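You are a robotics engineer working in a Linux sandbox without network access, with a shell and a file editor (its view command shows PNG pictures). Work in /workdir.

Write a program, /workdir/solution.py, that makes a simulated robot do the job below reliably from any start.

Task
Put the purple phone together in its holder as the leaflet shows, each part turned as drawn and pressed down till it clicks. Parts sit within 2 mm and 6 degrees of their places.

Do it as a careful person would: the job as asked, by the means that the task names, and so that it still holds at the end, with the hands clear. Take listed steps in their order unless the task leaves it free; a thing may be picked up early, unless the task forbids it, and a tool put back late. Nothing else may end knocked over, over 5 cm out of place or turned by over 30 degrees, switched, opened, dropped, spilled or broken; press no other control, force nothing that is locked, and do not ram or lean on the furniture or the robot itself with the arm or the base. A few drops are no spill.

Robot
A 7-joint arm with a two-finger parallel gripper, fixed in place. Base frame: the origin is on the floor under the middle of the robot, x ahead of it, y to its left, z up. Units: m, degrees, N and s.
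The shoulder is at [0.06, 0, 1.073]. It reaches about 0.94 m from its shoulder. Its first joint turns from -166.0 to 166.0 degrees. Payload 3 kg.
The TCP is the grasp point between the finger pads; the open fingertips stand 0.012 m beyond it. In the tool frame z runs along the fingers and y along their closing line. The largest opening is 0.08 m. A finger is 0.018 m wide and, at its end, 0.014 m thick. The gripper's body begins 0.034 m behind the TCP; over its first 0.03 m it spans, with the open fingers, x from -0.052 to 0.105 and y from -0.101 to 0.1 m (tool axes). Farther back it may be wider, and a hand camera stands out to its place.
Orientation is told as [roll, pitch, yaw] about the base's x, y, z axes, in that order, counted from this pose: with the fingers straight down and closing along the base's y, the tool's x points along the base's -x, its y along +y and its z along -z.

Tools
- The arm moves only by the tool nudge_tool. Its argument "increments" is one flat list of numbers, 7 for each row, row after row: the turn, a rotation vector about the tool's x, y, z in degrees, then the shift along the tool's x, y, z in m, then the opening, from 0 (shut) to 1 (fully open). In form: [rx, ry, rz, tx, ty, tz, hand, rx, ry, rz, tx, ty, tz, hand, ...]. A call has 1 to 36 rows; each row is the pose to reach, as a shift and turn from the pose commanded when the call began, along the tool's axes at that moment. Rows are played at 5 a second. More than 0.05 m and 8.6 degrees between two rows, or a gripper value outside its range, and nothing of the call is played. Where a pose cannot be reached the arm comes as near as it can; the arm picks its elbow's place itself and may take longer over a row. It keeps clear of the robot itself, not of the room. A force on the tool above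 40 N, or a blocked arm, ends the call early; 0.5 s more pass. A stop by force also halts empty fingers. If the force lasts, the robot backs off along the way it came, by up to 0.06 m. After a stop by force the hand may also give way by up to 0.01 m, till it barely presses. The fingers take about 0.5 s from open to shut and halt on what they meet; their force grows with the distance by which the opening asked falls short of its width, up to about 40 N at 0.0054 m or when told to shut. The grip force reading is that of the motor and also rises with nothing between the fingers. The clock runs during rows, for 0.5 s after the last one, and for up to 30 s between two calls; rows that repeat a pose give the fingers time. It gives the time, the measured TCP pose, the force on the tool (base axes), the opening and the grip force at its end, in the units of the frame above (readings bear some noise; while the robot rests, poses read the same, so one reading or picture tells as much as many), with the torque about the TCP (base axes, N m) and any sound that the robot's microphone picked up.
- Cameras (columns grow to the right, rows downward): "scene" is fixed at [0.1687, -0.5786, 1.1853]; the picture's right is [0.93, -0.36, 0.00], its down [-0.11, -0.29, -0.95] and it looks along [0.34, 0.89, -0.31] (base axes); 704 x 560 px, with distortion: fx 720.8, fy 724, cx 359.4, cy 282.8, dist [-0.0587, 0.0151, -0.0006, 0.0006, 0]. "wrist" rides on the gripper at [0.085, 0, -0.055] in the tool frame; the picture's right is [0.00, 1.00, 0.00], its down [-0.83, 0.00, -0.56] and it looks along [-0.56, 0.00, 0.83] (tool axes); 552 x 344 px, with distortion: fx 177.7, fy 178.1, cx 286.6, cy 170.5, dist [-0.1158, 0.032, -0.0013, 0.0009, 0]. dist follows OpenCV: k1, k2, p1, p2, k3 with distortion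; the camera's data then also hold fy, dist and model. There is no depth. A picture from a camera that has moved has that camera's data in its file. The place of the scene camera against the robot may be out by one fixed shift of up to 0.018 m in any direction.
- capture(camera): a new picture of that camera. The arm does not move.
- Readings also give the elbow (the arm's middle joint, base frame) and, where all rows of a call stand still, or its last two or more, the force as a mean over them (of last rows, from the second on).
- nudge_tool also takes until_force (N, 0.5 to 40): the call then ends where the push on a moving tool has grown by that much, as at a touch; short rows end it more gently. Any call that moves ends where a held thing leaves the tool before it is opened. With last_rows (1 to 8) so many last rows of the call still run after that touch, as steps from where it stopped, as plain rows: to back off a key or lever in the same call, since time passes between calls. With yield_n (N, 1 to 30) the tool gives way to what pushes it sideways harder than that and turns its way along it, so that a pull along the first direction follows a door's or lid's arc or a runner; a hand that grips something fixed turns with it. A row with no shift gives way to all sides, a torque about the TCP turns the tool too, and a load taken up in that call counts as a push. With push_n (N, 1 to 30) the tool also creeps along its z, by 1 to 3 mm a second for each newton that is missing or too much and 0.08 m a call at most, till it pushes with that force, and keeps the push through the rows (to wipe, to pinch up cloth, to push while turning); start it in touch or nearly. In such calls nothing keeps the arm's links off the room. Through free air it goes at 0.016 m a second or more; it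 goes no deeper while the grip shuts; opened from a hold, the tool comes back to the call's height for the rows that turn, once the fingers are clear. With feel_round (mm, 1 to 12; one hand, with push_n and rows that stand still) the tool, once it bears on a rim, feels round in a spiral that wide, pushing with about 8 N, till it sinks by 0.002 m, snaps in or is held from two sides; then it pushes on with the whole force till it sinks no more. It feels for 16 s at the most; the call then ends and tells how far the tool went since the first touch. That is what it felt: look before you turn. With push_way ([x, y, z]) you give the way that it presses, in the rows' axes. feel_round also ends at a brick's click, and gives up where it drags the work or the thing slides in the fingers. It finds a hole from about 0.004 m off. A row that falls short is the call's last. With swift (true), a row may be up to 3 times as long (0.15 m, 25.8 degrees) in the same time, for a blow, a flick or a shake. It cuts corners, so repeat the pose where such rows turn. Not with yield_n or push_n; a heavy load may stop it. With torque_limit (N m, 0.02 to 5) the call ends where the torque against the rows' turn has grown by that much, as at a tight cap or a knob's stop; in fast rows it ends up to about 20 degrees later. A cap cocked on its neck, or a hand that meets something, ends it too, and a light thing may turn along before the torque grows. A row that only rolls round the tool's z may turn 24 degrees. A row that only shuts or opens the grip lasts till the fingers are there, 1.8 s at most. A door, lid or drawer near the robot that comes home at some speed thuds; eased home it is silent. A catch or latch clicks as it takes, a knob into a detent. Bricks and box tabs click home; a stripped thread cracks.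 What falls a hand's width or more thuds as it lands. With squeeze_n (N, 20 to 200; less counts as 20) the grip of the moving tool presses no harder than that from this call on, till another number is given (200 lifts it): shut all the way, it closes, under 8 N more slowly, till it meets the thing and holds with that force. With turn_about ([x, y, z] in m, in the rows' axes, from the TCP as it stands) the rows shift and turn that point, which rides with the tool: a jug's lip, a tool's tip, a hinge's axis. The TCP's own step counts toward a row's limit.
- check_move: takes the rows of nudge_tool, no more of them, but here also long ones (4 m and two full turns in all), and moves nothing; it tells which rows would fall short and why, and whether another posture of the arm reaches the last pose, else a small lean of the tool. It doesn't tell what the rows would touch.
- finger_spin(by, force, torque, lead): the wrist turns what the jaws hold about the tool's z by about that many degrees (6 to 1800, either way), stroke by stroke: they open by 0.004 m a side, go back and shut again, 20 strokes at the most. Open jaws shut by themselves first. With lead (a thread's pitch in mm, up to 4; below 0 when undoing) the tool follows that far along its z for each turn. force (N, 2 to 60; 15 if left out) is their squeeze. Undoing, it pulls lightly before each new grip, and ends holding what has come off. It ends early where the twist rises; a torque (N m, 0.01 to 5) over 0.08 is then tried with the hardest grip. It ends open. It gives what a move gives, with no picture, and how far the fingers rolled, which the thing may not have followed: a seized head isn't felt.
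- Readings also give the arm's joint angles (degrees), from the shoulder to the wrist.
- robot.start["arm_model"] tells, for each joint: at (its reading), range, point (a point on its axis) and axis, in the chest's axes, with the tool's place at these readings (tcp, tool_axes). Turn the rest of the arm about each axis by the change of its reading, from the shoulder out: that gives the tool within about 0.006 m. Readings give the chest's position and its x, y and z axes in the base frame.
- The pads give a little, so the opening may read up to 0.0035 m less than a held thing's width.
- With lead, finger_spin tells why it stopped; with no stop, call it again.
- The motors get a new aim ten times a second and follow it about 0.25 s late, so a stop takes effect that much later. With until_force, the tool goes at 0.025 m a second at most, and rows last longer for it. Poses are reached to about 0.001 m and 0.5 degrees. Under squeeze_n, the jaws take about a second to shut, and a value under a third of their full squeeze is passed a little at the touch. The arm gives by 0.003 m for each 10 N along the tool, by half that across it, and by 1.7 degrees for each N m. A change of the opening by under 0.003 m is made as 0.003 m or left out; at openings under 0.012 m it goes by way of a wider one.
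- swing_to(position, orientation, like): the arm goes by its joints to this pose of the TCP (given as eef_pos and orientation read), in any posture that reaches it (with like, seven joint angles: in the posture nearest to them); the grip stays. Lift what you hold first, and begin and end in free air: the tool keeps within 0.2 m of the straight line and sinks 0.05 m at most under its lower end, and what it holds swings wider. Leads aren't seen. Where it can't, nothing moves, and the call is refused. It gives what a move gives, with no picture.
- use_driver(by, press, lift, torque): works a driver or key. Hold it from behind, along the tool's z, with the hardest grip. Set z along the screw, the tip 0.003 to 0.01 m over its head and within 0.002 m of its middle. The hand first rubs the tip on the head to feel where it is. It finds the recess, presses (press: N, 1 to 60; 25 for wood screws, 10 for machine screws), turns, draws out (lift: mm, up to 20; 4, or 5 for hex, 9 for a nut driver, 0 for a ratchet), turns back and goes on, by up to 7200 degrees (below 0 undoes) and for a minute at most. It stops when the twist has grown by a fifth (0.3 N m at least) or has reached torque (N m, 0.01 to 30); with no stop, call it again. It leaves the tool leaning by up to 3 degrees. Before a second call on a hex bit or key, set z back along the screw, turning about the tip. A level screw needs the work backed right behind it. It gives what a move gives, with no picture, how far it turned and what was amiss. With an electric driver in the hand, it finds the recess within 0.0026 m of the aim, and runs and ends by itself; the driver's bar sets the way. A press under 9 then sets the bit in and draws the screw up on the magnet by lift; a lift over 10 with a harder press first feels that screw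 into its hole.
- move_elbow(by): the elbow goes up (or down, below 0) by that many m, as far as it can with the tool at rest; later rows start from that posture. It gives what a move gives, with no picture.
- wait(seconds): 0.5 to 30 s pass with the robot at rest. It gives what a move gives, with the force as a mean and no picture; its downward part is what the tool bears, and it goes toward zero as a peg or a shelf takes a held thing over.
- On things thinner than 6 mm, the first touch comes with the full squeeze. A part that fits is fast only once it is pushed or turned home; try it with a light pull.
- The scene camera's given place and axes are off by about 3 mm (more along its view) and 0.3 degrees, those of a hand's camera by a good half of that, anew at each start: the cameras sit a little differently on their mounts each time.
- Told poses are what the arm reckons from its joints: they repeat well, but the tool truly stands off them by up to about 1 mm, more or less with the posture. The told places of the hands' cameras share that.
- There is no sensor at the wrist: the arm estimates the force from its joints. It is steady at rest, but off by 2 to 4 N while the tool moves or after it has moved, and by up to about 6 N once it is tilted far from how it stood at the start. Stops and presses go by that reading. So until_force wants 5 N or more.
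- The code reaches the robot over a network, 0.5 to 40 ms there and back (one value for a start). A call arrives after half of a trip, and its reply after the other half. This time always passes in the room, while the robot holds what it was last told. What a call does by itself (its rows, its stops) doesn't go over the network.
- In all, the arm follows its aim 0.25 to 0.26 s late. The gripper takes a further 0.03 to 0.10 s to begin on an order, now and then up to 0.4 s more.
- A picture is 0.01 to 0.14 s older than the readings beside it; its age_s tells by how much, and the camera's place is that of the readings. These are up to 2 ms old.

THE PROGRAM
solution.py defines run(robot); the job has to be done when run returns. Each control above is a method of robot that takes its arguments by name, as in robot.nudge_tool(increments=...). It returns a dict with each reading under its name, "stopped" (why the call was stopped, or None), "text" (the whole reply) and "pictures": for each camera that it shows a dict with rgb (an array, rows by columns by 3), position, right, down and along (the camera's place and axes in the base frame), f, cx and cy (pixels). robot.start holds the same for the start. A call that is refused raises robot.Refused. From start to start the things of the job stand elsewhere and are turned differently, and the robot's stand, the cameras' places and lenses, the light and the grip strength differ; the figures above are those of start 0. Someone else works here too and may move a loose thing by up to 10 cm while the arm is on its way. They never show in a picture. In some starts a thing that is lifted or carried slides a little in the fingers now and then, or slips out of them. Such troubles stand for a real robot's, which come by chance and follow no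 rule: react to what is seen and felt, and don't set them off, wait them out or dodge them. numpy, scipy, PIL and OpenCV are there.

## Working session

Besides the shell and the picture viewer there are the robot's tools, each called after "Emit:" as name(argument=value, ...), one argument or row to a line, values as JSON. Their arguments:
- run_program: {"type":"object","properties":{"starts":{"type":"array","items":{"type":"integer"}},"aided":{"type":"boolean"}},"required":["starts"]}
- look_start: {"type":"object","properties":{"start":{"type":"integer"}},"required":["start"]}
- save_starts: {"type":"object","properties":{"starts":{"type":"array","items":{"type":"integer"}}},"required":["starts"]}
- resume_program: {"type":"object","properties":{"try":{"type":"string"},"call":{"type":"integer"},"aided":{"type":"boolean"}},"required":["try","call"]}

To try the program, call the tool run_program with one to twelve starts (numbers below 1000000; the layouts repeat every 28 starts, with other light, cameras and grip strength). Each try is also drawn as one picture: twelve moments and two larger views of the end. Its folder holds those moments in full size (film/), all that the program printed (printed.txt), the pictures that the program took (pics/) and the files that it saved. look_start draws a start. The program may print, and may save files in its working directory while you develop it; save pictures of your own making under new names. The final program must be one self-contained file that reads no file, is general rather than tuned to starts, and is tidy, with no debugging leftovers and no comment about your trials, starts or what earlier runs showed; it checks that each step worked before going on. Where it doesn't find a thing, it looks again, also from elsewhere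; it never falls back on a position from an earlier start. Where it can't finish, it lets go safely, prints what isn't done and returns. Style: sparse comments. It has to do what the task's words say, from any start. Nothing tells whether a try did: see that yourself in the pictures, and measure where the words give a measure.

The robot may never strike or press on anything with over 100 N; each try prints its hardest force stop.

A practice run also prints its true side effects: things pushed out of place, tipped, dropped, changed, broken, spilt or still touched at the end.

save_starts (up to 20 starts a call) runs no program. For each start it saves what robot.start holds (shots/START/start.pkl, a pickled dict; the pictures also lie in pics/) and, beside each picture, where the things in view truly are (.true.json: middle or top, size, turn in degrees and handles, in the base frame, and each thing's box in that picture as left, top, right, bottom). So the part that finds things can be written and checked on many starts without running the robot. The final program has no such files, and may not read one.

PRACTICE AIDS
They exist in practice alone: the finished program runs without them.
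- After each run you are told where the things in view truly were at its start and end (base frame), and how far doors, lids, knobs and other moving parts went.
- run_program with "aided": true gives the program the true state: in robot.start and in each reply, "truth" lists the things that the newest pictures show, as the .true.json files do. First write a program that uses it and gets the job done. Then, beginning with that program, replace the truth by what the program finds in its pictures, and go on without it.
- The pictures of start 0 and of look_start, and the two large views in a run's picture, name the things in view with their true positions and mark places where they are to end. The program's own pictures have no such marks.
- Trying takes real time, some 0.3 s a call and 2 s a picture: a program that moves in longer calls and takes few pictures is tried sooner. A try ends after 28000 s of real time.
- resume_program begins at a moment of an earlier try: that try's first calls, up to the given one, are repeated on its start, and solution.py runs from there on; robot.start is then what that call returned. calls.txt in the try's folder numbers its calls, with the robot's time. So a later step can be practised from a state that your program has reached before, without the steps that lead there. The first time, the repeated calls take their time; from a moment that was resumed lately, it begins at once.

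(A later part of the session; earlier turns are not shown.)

```bash
cd /workdir && cat src/p1* src/p2* src/p3*
```

```text
"""Puts the purple phone together in its holder. Lengths are in mm, angles in degrees, poses are 4x4 matrices."""
from dataclasses import dataclass, replace

import cv2
import numpy as np
from scipy.spatial.transform import Rotation


# ---------------------------------------------------------------- geometry

def twist(values):
    pose = np.eye(4)
    pose[:3, :3] = Rotation.from_rotvec(values[3:6], degrees=True).as_matrix()
    pose[:3, 3] = values[:3]
    return pose


def untwist(pose):
    return np.r_[pose[:3, 3], Rotation.from_matrix(pose[:3, :3]).as_rotvec(degrees=True)]


def frame(x=0.0, y=0.0, z=0.0, yaw=0.0):
    return twist([x, y, z, 0, 0, yaw])


def at_height(pose, z):
    return frame(z=z - pose[2, 3]) @ pose


def inv(pose):
    return np.linalg.inv(pose)


def apply(pose, points):
    return np.asarray(points, float) @ pose[:3, :3].T + pose[:3, 3]


def yaw_of(pose):
    return np.degrees(np.arctan2(-pose[0, 1], pose[1, 1]))


def tilt_of(pose):
    return np.degrees(np.arccos(min(pose[2, 2], 1.0)))


def levelled(pose):
    return frame(*pose[:3, 3], yaw_of(pose))


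def wrap(angle, period=360.0):
    return (angle + period / 2) % period - period / 2


def apart(a, b):
    return np.hypot(*(a[:2, 3] - b[:2, 3]))


# ---------------------------------------------------------------- the kit
# A shape is a list of rounded boxes (x, y, length, width, radius, foot, top, colour), lowest first.

def slab(length, width, radius, top, colour, x=0, y=0, foot=0):
    return x, y, length, width, radius, foot, top, colour


def mark(x, y, length, width, z, colour, radius=0.2):
    return x, y, length, width, radius, z, z, colour


def disc(x, y, diameter, z, colour):
    return mark(x, y, diameter, diameter, z, colour, diameter / 2)


def camera_module(size, colour):
    return [slab(size, size, 0.6, 3, "black"), mark(0, 0, size - 0.3, size - 0.3, 3, colour),
            slab(0.78 * size, 0.78 * size, 0.39 * size, 3.6, "lens", foot=3), disc(0, 0, 0.56 * size, 3.7, "glass")]


def shield(length, width, holes):
    return [slab(length, width, 0.6, 2.15, "steel")] + [disc(x, y, 1, 2.15, "black") for x, y in holes]


def fence(x, y, length, width):
    return [slab(length - 2.5, 0.9, 0.1, 2.6, "tin", x, y + side * width / 2, 1.3) for side in (-1, 1)] + \
        [slab(0.9, width - 2.5, 0.1, 2.6, "tin", x + side * length / 2, y, 1.3) for side in (-1, 1)]


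def card_reader(x, width):
    return [slab(13, width, 0.3, 2.8, "chip", x, -21, 1.3)] + \
        [mark(x + i * 3.5, -21 + j * 2, 2.3, 1.3, 2.8, "gold") for i in (-1, 0, 1) for j in (-1, 1)]


CORNERS = [(i, j) for i in (-1, 1) for j in (-1, 1)]
SCREWS = [disc(93 * i, 43 * j, size, -6.85, colour) for size, colour in ((7.8, "silver"), (3.3, "black"))
          for i, j in CORNERS]
HOLDER = [slab(202.5, 102.5, 6, -7.8, "slate", foot=-13.8), disc(-84.5, 0, 12, -7.8, "red"),
          mark(0, -45.7, 55, 5, -7.8, "tin"), *SCREWS, slab(126, 50, 2, 0, "chip", foot=-7.8),
          *[slab(22, 6, 0.3, 3.1, "steel", 59.1 * i, 36.4 * j, -7.8) for i, j in CORNERS],
          *[slab(6, 22, 0.3, 3.1, "steel", 73.3 * i, 22 * j, -7.8) for i, j in CORNERS]]
CHASSIS_MARKS = [mark(-43, 15.85, 16, 20, 1.85, "yellow", 0.5), mark(9, 8.85, 72, 34, 1.85, "black"),
                 mark(-6, -21.1, 32, 8, 1.85, "pink", 1)]
BOARD_MARKS = [mark(-39, 17, 10.5, 12.5, 1.4, "chip"), mark(-11, -21, 23.5, 5.4, 1.4, "chip"),
               mark(-39, -3, 8, 8, 1.4, "black"), mark(-39, -19, 10, 10, 1.4, "black"),
               mark(-39, -3, 5.5, 5.5, 1.4, "gold"), mark(-39, -19, 5.5, 5.5, 1.4, "gold"),
               mark(47.5, -21.1, 2.7, 8.1, 1.4, "gold"), *card_reader(15.5, 10), *card_reader(34, 9),
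               *fence(-39, 17, 18.6, 20.6), *fence(-39, -3, 11.6, 11.6), *fence(-39, -19, 13.6, 13.6),
               *fence(-11, -21, 31.6, 13.6)]
SHAPES = {
    "chassis": [slab(140, 66, 9, 3.6, "silver"), *CHASSIS_MARKS, mark(-61.5, 15.7, 8.6, 7.6, 2, "grey"),
                mark(-61.5, 0, 6.6, 12.6, 2, "grey"), mark(-61.5, -16, 7.6, 7.6, 2, "grey"),
                disc(57.5, 23.6, 7.6, 2, "grey"), mark(57.9, 8.2, 13.6, 14.6, 2, "grey"),
                mark(57.5, -14.8, 13.6, 24.2, 2, "grey")],
    "port board": [slab(15, 25.5, 0.5, 1.3, "green"), mark(-4, -6.3, 2.7, 8.2, 1.5, "gold"),
                   slab(7, 8.8, 0.8, 4.3, "steel", 4, 6.2, 1.3)],
    "logic board": [slab(22, 58, 0.5, 1.3, "teal", x=-39), slab(100, 16, 0.5, 1.3, "teal", y=-21), *BOARD_MARKS],
    "headphone module": [slab(10, 9, 1, 4, "white"), mark(3.15, 0, 2.5, 6.9, 4, "orange")],
    "ear speaker": [slab(7.9, 13.9, 1.5, 3.9, "black"), mark(0, 0, 4.6, 10.5, 4, "steel", 2.2)],
    "selfie camera": camera_module(8.9, "blue"),
    "coin motor": [slab(9, 9, 4.5, 4, "steel"), disc(0, 0, 6.4, 4.1, "red")],
    "speaker block": [slab(14.9, 15.9, 2, 4.9, "black"), mark(0, 0, 10.1, 12.1, 5, "copper", 3),
                      mark(0, 0, 5.9, 7.9, 5, "chip", 1.8)],
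    "square shield": shield(17, 19, [(5 * i, 4.75 * j) for i in (-1, 0, 1) for j in (-1, 1)]),
    "zoom camera": camera_module(9.9, "brass"),
    "wide camera": camera_module(12, "steel"),
    "memory card": [slab(15, 11, 0.8, 0.7, "red"), mark(-5, 0, 4, 9.6, 0.7, "white")],
    "micro sim": [slab(15, 12, 0.8, 0.7, "yellow"), mark(-4.9, 0, 3.5, 10.1, 0.7, "navy")],
    "long shield": shield(30, 12, [(4.6 * (i - 2.5), 3 * j) for i in range(6) for j in (-1, 1)]),
    "link board": [slab(15, 11, 0.5, 2.3, "black"), mark(0, 0, 14.8, 10.7, 2.3, "steel"),
                   mark(0, 0, 6.3, 10.4, 2.3, "orange")],
    "pouch battery": [slab(75.6, 37.6, 1.5, 4, "black"), mark(-32, 0, 9.8, 34.4, 4, "yellow", 1),
                      mark(5.1, 0, 62.4, 34.4, 4, "white", 1)],
    "antenna cover": [slab(7.6, 2.2, 0.3, 4.5, "grey", y=-24), slab(7.6, 2.2, 0.3, 4.5, "grey", y=24),
                      slab(7.6, 50, 0.6, 5.7, "tin", foot=4.5),
                      *[mark(x * s, y * s, length, width, 5.7, "brass") for s in (-1, 1)
                        for x, y, length, width in ((0, 20.9, 5.2, 1.3), (2, 14.5, 1.3, 14), (-2, 12, 1.3, 19))]],
    "charging coil": [slab(75.6, 37.6, 0.5, 0.85, "black"), mark(-26.9, 0, 20.4, 12.5, 0.9, "orange"),
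                      disc(5.1, 0, 35.1, 0.9, "copper"), disc(5.1, 0, 12.7, 0.9, "black")],
    "back shell": [slab(140.2, 66.1, 9, 5.2, "purple"), mark(28, 0, 29, 4, 5.2, "lilac"),
                   disc(-43, -3, 9.4, 4.9, "mat"), disc(-43, -19, 9.4, 4.9, "mat")],
    "camera bezel": [slab(17, 33, 3.5, 2.1, "steel"), mark(0, 0, 16.2, 32.3, 2.1, "black", 3),
                     *[disc(0, y, size, 2.1, colour) for size, colour in ((11.2, "silver"), (9, "black"), (4.4, "navy"))
                       for y in (-8, 8)]],
}
PALETTE = dict(
    silver=(94, 93, 84), yellow=(153, 121, 19), black=(28, 28, 27), pink=(122, 81, 63), grey=(46, 47, 41),
    green=(21, 65, 38), gold=(120, 95, 40), steel=(81, 82, 79), teal=(16, 46, 54), chip=(30, 31, 30),
    tin=(63, 71, 70), white=(149, 148, 140), orange=(143, 81, 21), blue=(40, 64, 92), lens=(29, 30, 29),
    glass=(36, 37, 38), red=(127, 39, 35), copper=(89, 60, 37), brass=(105, 84, 51), navy=(37, 37, 44),
    purple=(52, 34, 68), lilac=(82, 68, 92), slate=(33, 37, 41), mat=(1, 85, 120), table=(105, 121, 105))


@dataclass(frozen=True)
class Part:
    """The phone's frame has its origin on the holder's pad and the holder's arrow at -x; a part's lies on its foot."""

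    name: str
    mat: str
    rest: tuple     # x, y and turn of its labelled post on the mat
    seat: tuple     # x, y and z in the phone, once it is home
    grip: tuple     # x, y and z of the fingertips in the part's frame, and the hand's heading
    width: float    # between the fingers
    floor: float    # z in the phone above which the fingertips clear its neighbours
    press: tuple    # x, y and z in the phone of the spot to press, once it is home
    tumbled: list = None  # its shape while it does not lie right side up

    @property
    def shape(self):
        return self.tumbled or SHAPES[self.name]

    @property
    def body(self):
        return max(self.shape, key=lambda layer: layer[2] * layer[3])

    @property
    def size(self):
        return radius_of(self.shape)

    @property
    def is_card(self):
        return self.body[6] < 0.8

    @property
    def attitudes(self):
        """The part right side up and, if it is small enough to tumble, upside down and on a side."""
        _, _, length, width, radius, _, top, colour = self.body
        boxes = [(length, width, radius, top), (length, top, 0.3, width), (top, width, 0.3, length)]
        return [self] + [replace(self, tumbled=[slab(*box, colour)]) for box in boxes
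                         if self.size < 30 and min(box[:2]) > 2.9 and box[3] < 20]


STEPS = [
    Part("chassis", "large", (0, -94, 0), (0, 0, 0), (0, 0, -3, 180), 66, -5, (9, 8.85, 2.4)),
    Part("port board", "small", (-81, 46, 0), (57.5, -14.8, 2.3), (2.5, 0, -2.3, 180), 25.5, 4.6, (60, -14.7, 6.6)),
    Part("logic board", "large", (0, 0, 0), (-4, 0, 2.4), (2, -21, -2.3, 180), 16, 4.6, (-8, -21, 5.3)),
    Part("headphone module", "small", (81, 46, 0), (-61.5, 15.75, 2.4), (0, 0, -1.5, 90), 10, 5.9, (-61.5, 17, 6.5)),
    Part("ear speaker", "small", (27, 46, 0), (-61.5, 0, 2.4), (0, 0, -1.5, 90), 8, 5.9, (-61.5, 0, 6.5)),
    Part("selfie camera", "small", (-27, 46, 0), (-61.5, -16, 2.4), (0, 0, -2, 90), 9, 5.9, (-61.5, -18, 6.7)),
    Part("coin motor", "small", (-27, -4, 0), (57.5, 23.6, 2.3), (2.5, 0, -1.5, 180), 9, 5.3, (60, 24, 6.3)),
    Part("speaker block", "small", (-81, -4, 0), (57.9, 8.3, 2.4), (2, 0, -0.5, 180), 16, 7.2, (60, 8.3, 7.6)),
    Part("square shield", "small", (-81, -56, 0), (-43, 17, 4.5), (0, 0, -2, 180), 19, 5.9, (-43, 18, 6.6)),
    Part("zoom camera", "small", (81, -4, 0), (-43, -3, 4.5), (0, 0, -2, 180), 10, 7.2, (-43, -3, 8.6)),
    Part("wide camera", "small", (27, -4, 0), (-43, -19, 4.5), (0, -3, -2, 90), 12, 7.2, (-43, -21, 8.4)),
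    Part("memory card", "small", (81, -56, 0), (30, -21, 5.3), (-3.5, 0, -2.4, 180), 11, 6.9, (30, -27, 6.4)),
    Part("micro sim", "small", (27, -56, 0), (11.5, -21, 5.3), (0, 0, -2.4, 180), 12, 6.9, (11.5, -21, 6.4)),
    Part("long shield", "small", (-27, -56, 0), (-15, -21, 4), (6, 0, -2, 180), 12, 5.9, (-15, -27, 6.5)),
    Part("link board", "small", (-81, -108, 0), (48.5, -21, 3.9), (0, -3, -1.8, 90), 15, 7, (52, -24, 6.2)),
    Part("pouch battery", "small", (-54, 108, 0), (9, 8.85, 2.5), (0, 0, -1.5, 180), 38, 7.1, (9, 8.85, 6.8)),
    Part("antenna cover", "small", (-27, -108, -90), (-61.5, 0, 2.4), (0, 0, 1, 180), 50, 4.6, (-61.5, 0, 8)),
    Part("charging coil", "small", (54, 108, 0), (9, 8.85, 7), (0, 0, -2.8, 180), 38, 7.4, (9, 8.85, 7.9)),
    Part("back shell", "large", (0, 96, 0), (0, 0, 4.3), (0, 0, -1, 180), 66, -5, (0, 0, 9.5)),
    Part("camera bezel", "small", (27, -108, 90), (-43, -11, 9.5), (0, 0, -2, 90), 17, 10.5, (-43, -11, 11.6)),
]
MATS = {"small": slab(222, 288, 7, -8, "mat", foot=-11), "large": slab(178, 288, 7, -8, "mat", foot=-11)}
BAY_GUIDES = [slab(9, 9, 0, 7.7, "silver", 9 + 35 * i, 8.85 + 16 * j) for i, j in CORNERS]
POST_TOP, TABLE = -2.8, -13.8
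GROUNDS = {"mat": -8.0, "table": TABLE, "slate": -5.0, "silver": 3.0}  # colour: its height in the phone's frame
BENCH_GUESS = 754.0


def shifted(shape, x, y, turn=0, z=0):
    """A shape moved by x, y, z after a turn by a multiple of 90 degrees."""
    pose, across = frame(x, y, 0, turn), round(turn / 90) % 2
    return [(*apply(pose, [cx, cy, 0])[:2], *((b, a) if across else (a, b)), radius, foot + z, top + z, colour)
            for cx, cy, a, b, radius, foot, top, colour in shape]


def laid_mat(name, parts):
    return [MATS[name]] + [layer for part in parts if part.mat == name for layer in shifted(part.shape, *part.rest)]


def post_under(part):
    layers = [layer for layer in part.shape if layer[5] == 0 or layer is part.body]
    return [slab(a - inset, b - inset, 0, foot, "mat", x, y, -8) for x, y, a, b, _, foot, *_ in layers
            if (inset := max(min(a, b) / 4, 2.5)) < min(a, b)]


KIT = [*shifted([MATS["small"]], 235, -35), *shifted([MATS["large"]], -228, -35), *HOLDER]
```

```bash
cd /workdir && cat src/p4* src/p5*
```

```text
# ---------------------------------------------------------------- seeing

FINGER = [(12, 9, 15), (-8, 10, 20), (-20, 11, 31), (-34, 11, 33)]  # z, half width, thickness


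class View:
    """One picture with its lens and its camera's pose; `clear` is 0 where the hand hides the room."""

    known_rays = {}

    def __init__(self, picture, mount=np.eye(4)):
        self.rgb = picture["rgb"].astype(np.float32)
        self.size = np.array(self.rgb.shape[1::-1])
        u, _, vt = np.linalg.svd(np.array([picture[k] for k in ("right", "down", "along")], float).T)
        self.pose = frame(*np.array(picture["position"]) * 1000)
        self.pose[:3, :3] = u @ vt
        self.pose = self.pose @ mount
        self.focal = np.array([picture["f"], picture.get("fy", picture["f"])], float)
        self.centre = np.array([picture["cx"], picture["cy"]], float)
        self.dist = np.array(picture.get("dist", np.zeros(5)), float)
        self.clear = np.ones(self.rgb.shape[:2], np.float32)

    def hide_hand(self, tool, opening):
        seen = inv(self.pose) @ tool
        for side in (-1, 1):
            corners = [(i * half, side * (opening / 2 + j * thickness), z)
                       for z, half, thickness in FINGER for i in (-1, 1) for j in (0, 1)]
            cv2.fillConvexPoly(self.clear, cv2.convexHull(np.int32(np.round(self.pixels(apply(seen, corners))))), 0)
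        self.clear[int(self.pixels(apply(seen, [0, 0, -27]))[1]):] = 0

    @property
    def rays(self):
        key = (*self.focal, *self.centre, *self.dist)
        if key not in self.known_rays:
            grid = np.stack(np.meshgrid(*map(np.arange, self.size)), -1).astype(float)
            lens = np.array([[self.focal[0], 0, self.centre[0]], [0, self.focal[1], self.centre[1]], [0, 0, 1]])
            flat = cv2.undistortPointsIter(grid.reshape(-1, 1, 2), lens, self.dist, None, None, (3, 60, 1e-7))
            self.known_rays[key] = np.float32(np.dstack([flat.reshape(grid.shape), np.ones(grid.shape[:2])]))
        return self.known_rays[key]

    def pixels(self, points):
        """Pixels of points given in the camera's frame."""
        depth = np.maximum(points[..., 2], 1.0)
        x, y = (np.clip(points[..., i] / depth, -3, 3) for i in (0, 1))
        k1, k2, p1, p2, k3 = self.dist
        r2 = x * x + y * y
        gain = 1 + r2 * (k1 + r2 * (k2 + r2 * k3))
        bent = [x * gain + 2 * p1 * x * y + p2 * (r2 + 2 * x * x), y * gain + p1 * (r2 + 2 * y * y) + 2 * p2 * x * y]
        return np.stack(bent, -1) * self.focal + self.centre

    def boxes(self, seen, shape, margin):
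        """Pixel bounds of each layer of a shape whose pose in the camera's frame is `seen`."""
        corners = [[(x + i * a / 2, y + j * b / 2, z) for i in (-1, 0, 1) for j in (-1, 0, 1) for z in (foot, top)]
                   for x, y, a, b, _, foot, top, _ in shape]
        uv = self.pixels(apply(seen, corners))
        return np.clip(np.c_[uv.min(1) - margin, uv.max(1) + margin + 1], 0, np.tile(self.size, 2)).astype(int)

    def from_above(self, plane, ticks):
        """The picture laid out on a grid in the plane z = 0 of a pose, and where the camera sees that plane."""
        uv = np.float32(self.pixels(apply(inv(self.pose) @ plane, flat_grid(ticks))))
        return cv2.remap(self.rgb, uv, None, cv2.INTER_LINEAR), cv2.remap(self.clear, uv, None, cv2.INTER_LINEAR) > 0.99


def flat_grid(ticks):
    return np.dstack([*np.meshgrid(ticks, ticks), np.zeros((len(ticks), len(ticks)))])


def blur(image, sigma):
    return cv2.GaussianBlur(image, (0, 0), sigma).reshape(image.shape)


def outline_distance(px, py, layer):
    x, y, length, width, radius = map(float, layer[:5])
    qx, qy = np.abs(px - x) - (length / 2 - radius), np.abs(py - y) - (width / 2 - radius)
    return np.hypot(np.maximum(qx, 0), np.maximum(qy, 0)) + np.minimum(np.maximum(qx, qy), 0) - radius


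def radius_of(shape):
    return max(np.hypot(abs(x) + length / 2, abs(y) + width / 2) for x, y, length, width, *_ in shape)


def likeness(photo, seen, plan, counts):
    """Correlation of the plan with the photo at each shift, over the pixels that are seen and that count."""
    def sums(image, kernel):
        return cv2.matchTemplate(image, kernel, cv2.TM_CCORR)

    photo, plan = (photo - 70) * seen[..., None], (plan - 70) * counts[..., None]
    area = np.maximum(sums(seen, counts), 1)
    photo_sum = np.dstack([sums(channel, counts) for channel in cv2.split(photo)])
    plan_sum = np.dstack([sums(seen, channel) for channel in cv2.split(plan)])
    shared = sums(photo, plan) - (photo_sum * plan_sum).sum(2) / area
    photo_spread = sums((photo ** 2).sum(2), counts) - (photo_sum ** 2).sum(2) / area
    plan_spread = sums(seen, (plan ** 2).sum(2)) - (plan_sum ** 2).sum(2) / area
    scores = shared / np.sqrt((np.abs(photo_spread) + 20 * area) * (np.abs(plan_spread) + 20 * area))
    return scores * np.minimum(area / (0.7 * counts.sum()), 1)


def search(views, shape, around, within, turns, ground, step, avoid=()):
    """The pose in the plane of `around` at which the shape's plan best fits the views, and its score.

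    With no `ground` colour to surround the plan, only the pattern on its face counts.
    """
    margin = 3 * step + 1 if ground else -1.2
    half = int((radius_of(shape) + abs(margin)) / step) + 1
    span = int(within / step) + 1
    grid = flat_grid(np.arange(-half, half + 1) * step)
    plan, nearest = np.float32(grid * 0 + PALETTE[ground or shape[0][7]]), np.inf
    for layer in shape:
        distance = outline_distance(grid[..., 0], grid[..., 1], layer)
        plan += np.float32(np.clip(0.5 - distance / step, 0, 1))[..., None] * (np.float32(PALETTE[layer[7]]) - plan)
        nearest = np.minimum(nearest, distance)
    plan, counts = blur(plan, 1.0), np.float32(nearest < margin)
    photos = [view.from_above(around @ frame(z=shape[0][6]), np.arange(-half - span, half + span + 1) * step)
              for view in views]
    places = apply(around, flat_grid(np.arange(-span, span + 1) * step))
    allowed = np.linalg.norm(places - around[:3, 3], axis=2) <= within
    for other in avoid:
        allowed &= np.linalg.norm(places[..., :2] - other[:2, 3], axis=2) > 8
    best = around, 0.0
    for turn in turns:
        spin = cv2.getRotationMatrix2D((half, half), -float(turn), 1)
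        turned, mask = (cv2.warpAffine(image, spin, counts.shape) for image in (plan, counts))
        scores = [likeness(photo, np.float32(seen), turned, np.float32(mask > 0.99)) for photo, seen in photos]
        scores = np.mean(scores, axis=0) * allowed - 0.0002 * abs(turn)
        row, column = np.unravel_index(scores.argmax(), scores.shape)
        if scores[row, column] > best[1]:
            best = around @ frame((column - span) * step, (row - span) * step, 0, turn), float(scores[row, column])
    return best


def changes(before, after, level, size):
    """The places, taken to lie at a level, where two pictures from one pose differ, each with how much they do."""
    rays = after.rays @ after.pose[:3, :3].T
    points = after.pose[:3, 3] + rays * (level - after.pose[2, 3]) / np.minimum(rays[..., 2:], -0.1)
    uv = np.float32(before.pixels(apply(inv(before.pose), points)))
    old, usable = (cv2.remap(image, uv, None, cv2.INTER_LINEAR) for image in (before.rgb, before.clear))
    usable = np.float32(usable * after.clear * (rays[..., 2] < -0.5) > 0.99)
    usable = cv2.erode(usable, np.ones((9, 9)))[..., None]
    gain = np.median(((after.rgb + 1) / (old + 1))[usable[..., 0] > 0], axis=0)
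    sigma = 1 + size / 8
    difference = blur((after.rgb - gain * old) * usable, sigma)
    slack = 0.3 * cv2.morphologyEx(blur(old, sigma), cv2.MORPH_GRADIENT, np.ones((3, 3)))
    strength = np.linalg.norm(np.maximum(np.abs(difference) - slack, 0), axis=2) / np.linalg.norm(rays, axis=2) * -rays[..., 2]
    peaks = (strength == cv2.dilate(strength, np.ones((int(5 * sigma),) * 2))) & (strength > 10)
    return [(frame(*point), amount) for point, amount in zip(points[peaks], strength[peaks])]


def coverage(distance):
    return np.clip(0.5 - distance / (np.hypot(*np.gradient(distance)) + 1e-6), 0, 1)


class Match:
    """Compares a shape with one view by their edges; the colours of its faces are taken from the view."""

    def __init__(self, view, shape, seen, scale):
        self.view, self.shape, self.scale = view, shape, scale
        boxes = view.boxes(seen, shape, 8 + 3 * scale)
        self.low, self.high = boxes[:, :2].min(0), boxes[:, 2:].max(0)
        self.area = np.s_[self.low[1]:self.high[1], self.low[0]:self.high[0]]
        self.clear = view.clear[self.area][..., None]
        self.usable = (self.high - self.low).min() > 8 and self.clear.sum() > 50
        if self.usable:
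            self.weights = [np.maximum(blur(self.clear, sigma), 1e-3) for sigma in (scale, 2.5 + scale)]
            self.data = self.edges(view.rgb[self.area])
            self.names = sorted({layer[7] for layer in shape} | {layer[7] + " side" for layer in shape
                                                                 if layer[6] > layer[5]})

    def edges(self, image):
        image = image * self.clear
        return (blur(image, self.scale) / self.weights[0] - blur(image, 2.5 + self.scale) / self.weights[1]) * self.clear

    def draw(self, seen, colours):
        back = np.float32(inv(seen))
        eye, rays = back[:3, 3], self.view.rays[self.area] @ back[:3, :3].T
        slant = rays[..., :2] / np.maximum(-rays[..., 2:], 0.02)
        image = np.zeros((*rays.shape[:2], colours.shape[1]), np.float32)
        boxes = np.clip(self.view.boxes(seen, self.shape, 2), np.tile(self.low, 2), np.tile(self.high, 2))
        for layer, (u0, v0, u1, v1) in zip(self.shape, boxes - np.tile(self.low, 2)):
            if u1 - u0 < 2 or v1 - v0 < 2:
                continue
            at, (foot, top, name) = np.s_[v0:v1, u0:u1], layer[5:]
            cuts = [outline_distance(*(eye[i] + slant[at][..., i] * (eye[2] - z) for i in (0, 1)), layer)
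                    for z in np.linspace(top, foot, 1 + min(int(np.ceil(top - foot)), 5), dtype=np.float32)]
            for face, distance in [(name + " side", np.min(cuts, 0))] * (top > foot) + [(name, cuts[0])]:
                image[at] += coverage(distance)[..., None] * (colours[self.names.index(face)] - image[at])
        return self.edges(blur(image, 0.9))

    def explain(self, values):
        """Face colours that come nearest to the given weighted pixel values."""
        basis = self.basis * self.trust
        return np.linalg.solve(basis.T @ basis + 0.02 * np.eye(len(self.names)), basis.T @ values)

    def compare(self, seen):
        basis = self.draw(seen, np.eye(len(self.names), dtype=np.float32))
        self.band = np.abs(basis).max(2) > 0.01
        self.basis, data = basis[self.band], self.data[self.band]
        self.trust = np.ones((len(data), 1), np.float32)
        for _ in range(2):
            self.colours = np.float32(self.explain(data * self.trust))
            self.drawn = self.basis @ self.colours
            miss = np.linalg.norm(data - self.drawn, axis=1, keepdims=True)
            self.noise = max(np.median(miss), 1.0) if len(miss) else 1.0
            self.trust = (1 + (miss / (2.5 * self.noise)) ** 2) ** -0.5
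        self.score = float(((data ** 2).sum() - (miss ** 2).sum()) / ((data ** 2).sum() + 1e-6))
        return ((data - self.drawn) * self.trust / self.noise).ravel()

    def change(self, seen):
        """How the drawing differs at a nearby pose, less what other colours would explain."""
        step = (self.draw(seen, self.colours)[self.band] - self.drawn) * self.trust
        return ((step - (self.basis * self.trust) @ self.explain(step)) / self.noise).ravel()


def fit(views, shape, seen_by, spread, scales=(2.0, 0.7)):
    """The parameters for which seen_by(view, parameters) lays the shape onto each view, and the worst view's score.

    `spread` tells how far each parameter is expected to lie from zero.
    """
    spread = np.asarray(spread, float)
    free, values, matches = np.flatnonzero(spread), np.zeros(len(spread)), []
    for scale in scales:
        matches = [match for view in views if (match := Match(view, shape, seen_by(view, values), scale)).usable]
        for _ in range(8 if matches else 0):
            residual = np.concatenate([match.compare(seen_by(match.view, values)) for match in matches])
            slopes = np.array([np.concatenate([match.change(seen_by(match.view, values + nudge)) for match in matches])
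                               for nudge in 0.05 * np.eye(len(values))[free]]) / 0.05
            prior = ((3 + 3 * scale) / spread[free]) ** 2
            step = np.linalg.solve(slopes @ slopes.T + np.diag(prior), slopes @ residual - prior * values[free])
            largest = np.abs(step).max()
            values[free] += step * (0.5 + scale) / max(largest, 0.5 + scale)
            if largest < 0.05 * scale:
                break
    return values, min((match.score for match in matches), default=0.0)


def refine(views, shape, pose, spread, scales=(2.0, 0.7)):
    values, score = fit(views, shape, lambda view, p: inv(view.pose) @ pose @ twist(p), spread, scales)
    return pose @ twist(values), score


class Relief:
    """The height of the room on a grid of millimetres, from shapes that lie level at their poses."""

    def __init__(self, things, table):
        self.grid = np.full((2400, 2400), table, np.float32)
        layers = [(pose[2, 3] + top, apply(pose, [(x + i * a / 2, y + i * j * b / 2, 0) for i, j in CORNERS]))
                  for pose, shape in things for x, y, a, b, _, _, top, _ in shape]
        for top, corners in sorted(layers, key=lambda layer: layer[0]):
            cv2.fillConvexPoly(self.grid, np.int32(np.round(corners[:, :2])) + 1200, float(top))

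    def under(self, points):
        cells = np.int32(np.round(points[..., :2])) + 1200
        return self.grid[cells[..., 1], cells[..., 0]]

    def clearance(self, points):
        return (points[..., 2] - self.under(points)).min()


# ---------------------------------------------------------------- the arm

SHOULDER = np.array([60.0, 0.0, 1073.0])
REACH = 695.0
TIP = frame(z=12)
CAMERA_OFFSET = 85.0


class Trouble(Exception):
    """A step did not work."""


def hand_at(x, y, z, heading, pitch=0.0):
    """The tool's pose with the fingertips at x, y, z; the camera trails the heading."""
    return frame(x, y, z, heading) @ twist([0, 0, 0, 0, 180 + pitch, 0]) @ inv(TIP)


def camera_over(x, y, z, heading):
    return frame(x, y, z, heading) @ hand_at(CAMERA_OFFSET, 0, 0, 0)


def lowest_tip(tool):
    return apply(tool @ TIP, [(-9, 0, 0), (9, 0, 0)])[:, 2].min()


def sole_points(opening, margin):
    """Points in the tool's frame that cover the ends of both fingers, and a margin round them."""
    across = np.linspace(opening / 2 - 1, opening / 2 + 14.5 + margin, 9)
    return np.array([(x, side * y, 12) for x in np.linspace(-9 - margin, 9 + margin, 11) for y in across
                     for side in (-1, 1)])


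def stretch(tool):
    """How far the arm's wrist is from its shoulder."""
    out = apply(tool, [0, 0, -207]) - SHOULDER
    across = out - (out @ tool[:3, 2]) * tool[:3, 2]
    return np.linalg.norm(out - 88 * across / np.linalg.norm(across))


def outward(tool):
    direction = tool[:2, 3] - SHOULDER[:2]
    return direction / np.linalg.norm(direction)


def azimuth(tool):
    return np.degrees(np.arctan2(*outward(tool)[::-1]))


def within_reach(tool):
    while stretch(tool) > REACH:
        tool = frame(*-5 * outward(tool)) @ tool
    return tool


def winding(tool):
    """How far the arm's last joint is from the middle of its range."""
    return wrap(azimuth(tool) - yaw_of(tool) + 45)


def path(start, end, pace):
    turn = azimuth(end) - azimuth(start) - winding(end) + winding(start)
    lean = untwist(frame(yaw=-turn) @ end @ inv(start))[3:]
    shift = end[:3, 3] - start[:3, 3]
    count = int(max(np.linalg.norm(shift) / pace, (abs(turn) + np.linalg.norm(lean)) / 8)) + 1
    poses = []
    for share in np.arange(1, count + 1) / count:
        pose = frame(yaw=turn * share) @ twist([0, 0, 0, *lean * share]) @ start
        pose[:3, 3] = start[:3, 3] + shift * share
        poses.append(pose)
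    return poses


class Arm:
    """Moves to absolute poses by keeping track of the pose last commanded."""

    def __init__(self, robot):
        self.robot, self.dice, self.clicks = robot, np.random.default_rng(0), 0
        self.read(robot.start)
        self.aim, self.gap = self.pose, min(self.width, 80.0)

    def read(self, reply):
        self.pose = frame(*np.array(reply["eef_pos"]) * 1000)
        self.pose[:3, :3] = Rotation.from_euler("xyz", reply["orientation"], degrees=True).as_matrix() * [-1, 1, -1]
        self.width = reply["gripper_width"] * 1000
        self.push = reply.get("mean force", reply["force"])[2]
        self.clicks += any(sound in str(reply.get("heard")) for sound in ("snap", "click"))
        self.stopped = reply.get("stopped")
        self.reply = reply  #D
        if self.stopped or reply.get("heard") or "reach" in reply["text"]: log("   >>", self.stopped and self.stopped[:60], reply.get("heard"), [l[-60:] for l in reply["text"].split("\n") if "reach" in l], reply["force"], reply["joint angles"])  #D

    def play(self, poses, touching=False, **options):
        """Plays one row for each pose; a stop is a trouble unless a touch is expected."""
        rows = [untwist(inv(self.aim) @ pose) for pose in poses]
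        increments = [float(value) for row in rows for value in (*row[3:], *row[:3] / 1000, self.gap / 80)]
        self.read(self.robot.nudge_tool(increments=increments, **options))
        lag = untwist(inv(poses[-1]) @ self.pose)
        if self.stopped:
            self.aim = self.pose
        else:
            self.aim = poses[-1] @ twist(lag * (0 if touching else 0.3 if np.abs(lag).max() < 1.5 else 1))
        if self.stopped and not touching:
            raise Trouble(self.stopped)

    def move(self, *stops, pace=35.0, rest=1, **options):
        poses = [pose for start, end in zip((self.aim, *stops), stops) for pose in path(start, end, pace)]
        if len(poses) + rest > 36:
            self.play(poses[:30], **options)
            poses = path(self.aim, stops[-1], pace)[:36 - rest]
        self.play(poses + poses[-1:] * rest, **options)

    def settle(self, target, tolerance, radius=0.0):
        """The joints come to rest in coarse steps, so the aim is varied a little till the fingertips land well."""
        aim = target
        for attempt in range(12):
            self.move(aim, pace=10, rest=2)
            error = (self.pose @ TIP - target @ TIP)[:3, 3] * [1, 1, 0.5]
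            miss = np.linalg.norm([*error, 0.6 * radius * np.radians(wrap(yaw_of(self.pose) - yaw_of(target)))])
            if miss < tolerance * (1 + 0.08 * attempt) or error[2] > 0.6:
                break
            aim = target @ TIP @ twist(self.dice.normal(0, [0.05, 0.05, 0.15, 0.12, 0.12, 0.06])) @ inv(TIP)
        log("   settle", attempt + 1, untwist(inv(target) @ self.pose), self.push)  #D
        if apart(self.pose, target) > 3:
            raise Trouble("the hand did not reach its place")

    def feel_down(self, lowest, step=0.7):
        """Lowers the fingertips till they bear lightly on something or are at the height `lowest`."""
        self.play([self.aim] * 2)
        slack = self.push
        while self.push - slack < 2.5 and not self.stopped:
            if lowest_tip(self.aim) < lowest:
                return False
            self.play([frame(z=-step) @ self.aim] * 3, touching=True)
        return True

    def set_fingers(self, gap, squeeze=20):
        self.gap = float(np.clip(gap, 0, 80))
        self.play([self.aim], touching=True, squeeze_n=squeeze)

    def stroke(self, *gaps):
        increments = [float(value) for gap in gaps for value in (0, 0, 0, 0, 0, 0, gap / 80)]
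        self.read(self.robot.nudge_tool(increments=increments, squeeze_n=200))
        self.gap = gaps[-1]
        return self.width - self.gap

    def trim_fingers(self, gap):
        """The jaws move in whole millimetres from where they stand; long quick strokes give them a new fraction."""
        for attempt, strokes in enumerate([[]] + [[80], [30, 5], [80, 80]] * 12):
            first = wrap(self.stroke(*strokes, gap + 3), 1)
            if abs(first) < 0.3:
                second = self.stroke(gap)
                if abs(second) < 0.45 and abs(first + second) / 2 < 0.08 + 0.003 * attempt:
                    break
        else:
            self.stroke(gap)
        self.gap = self.width
```

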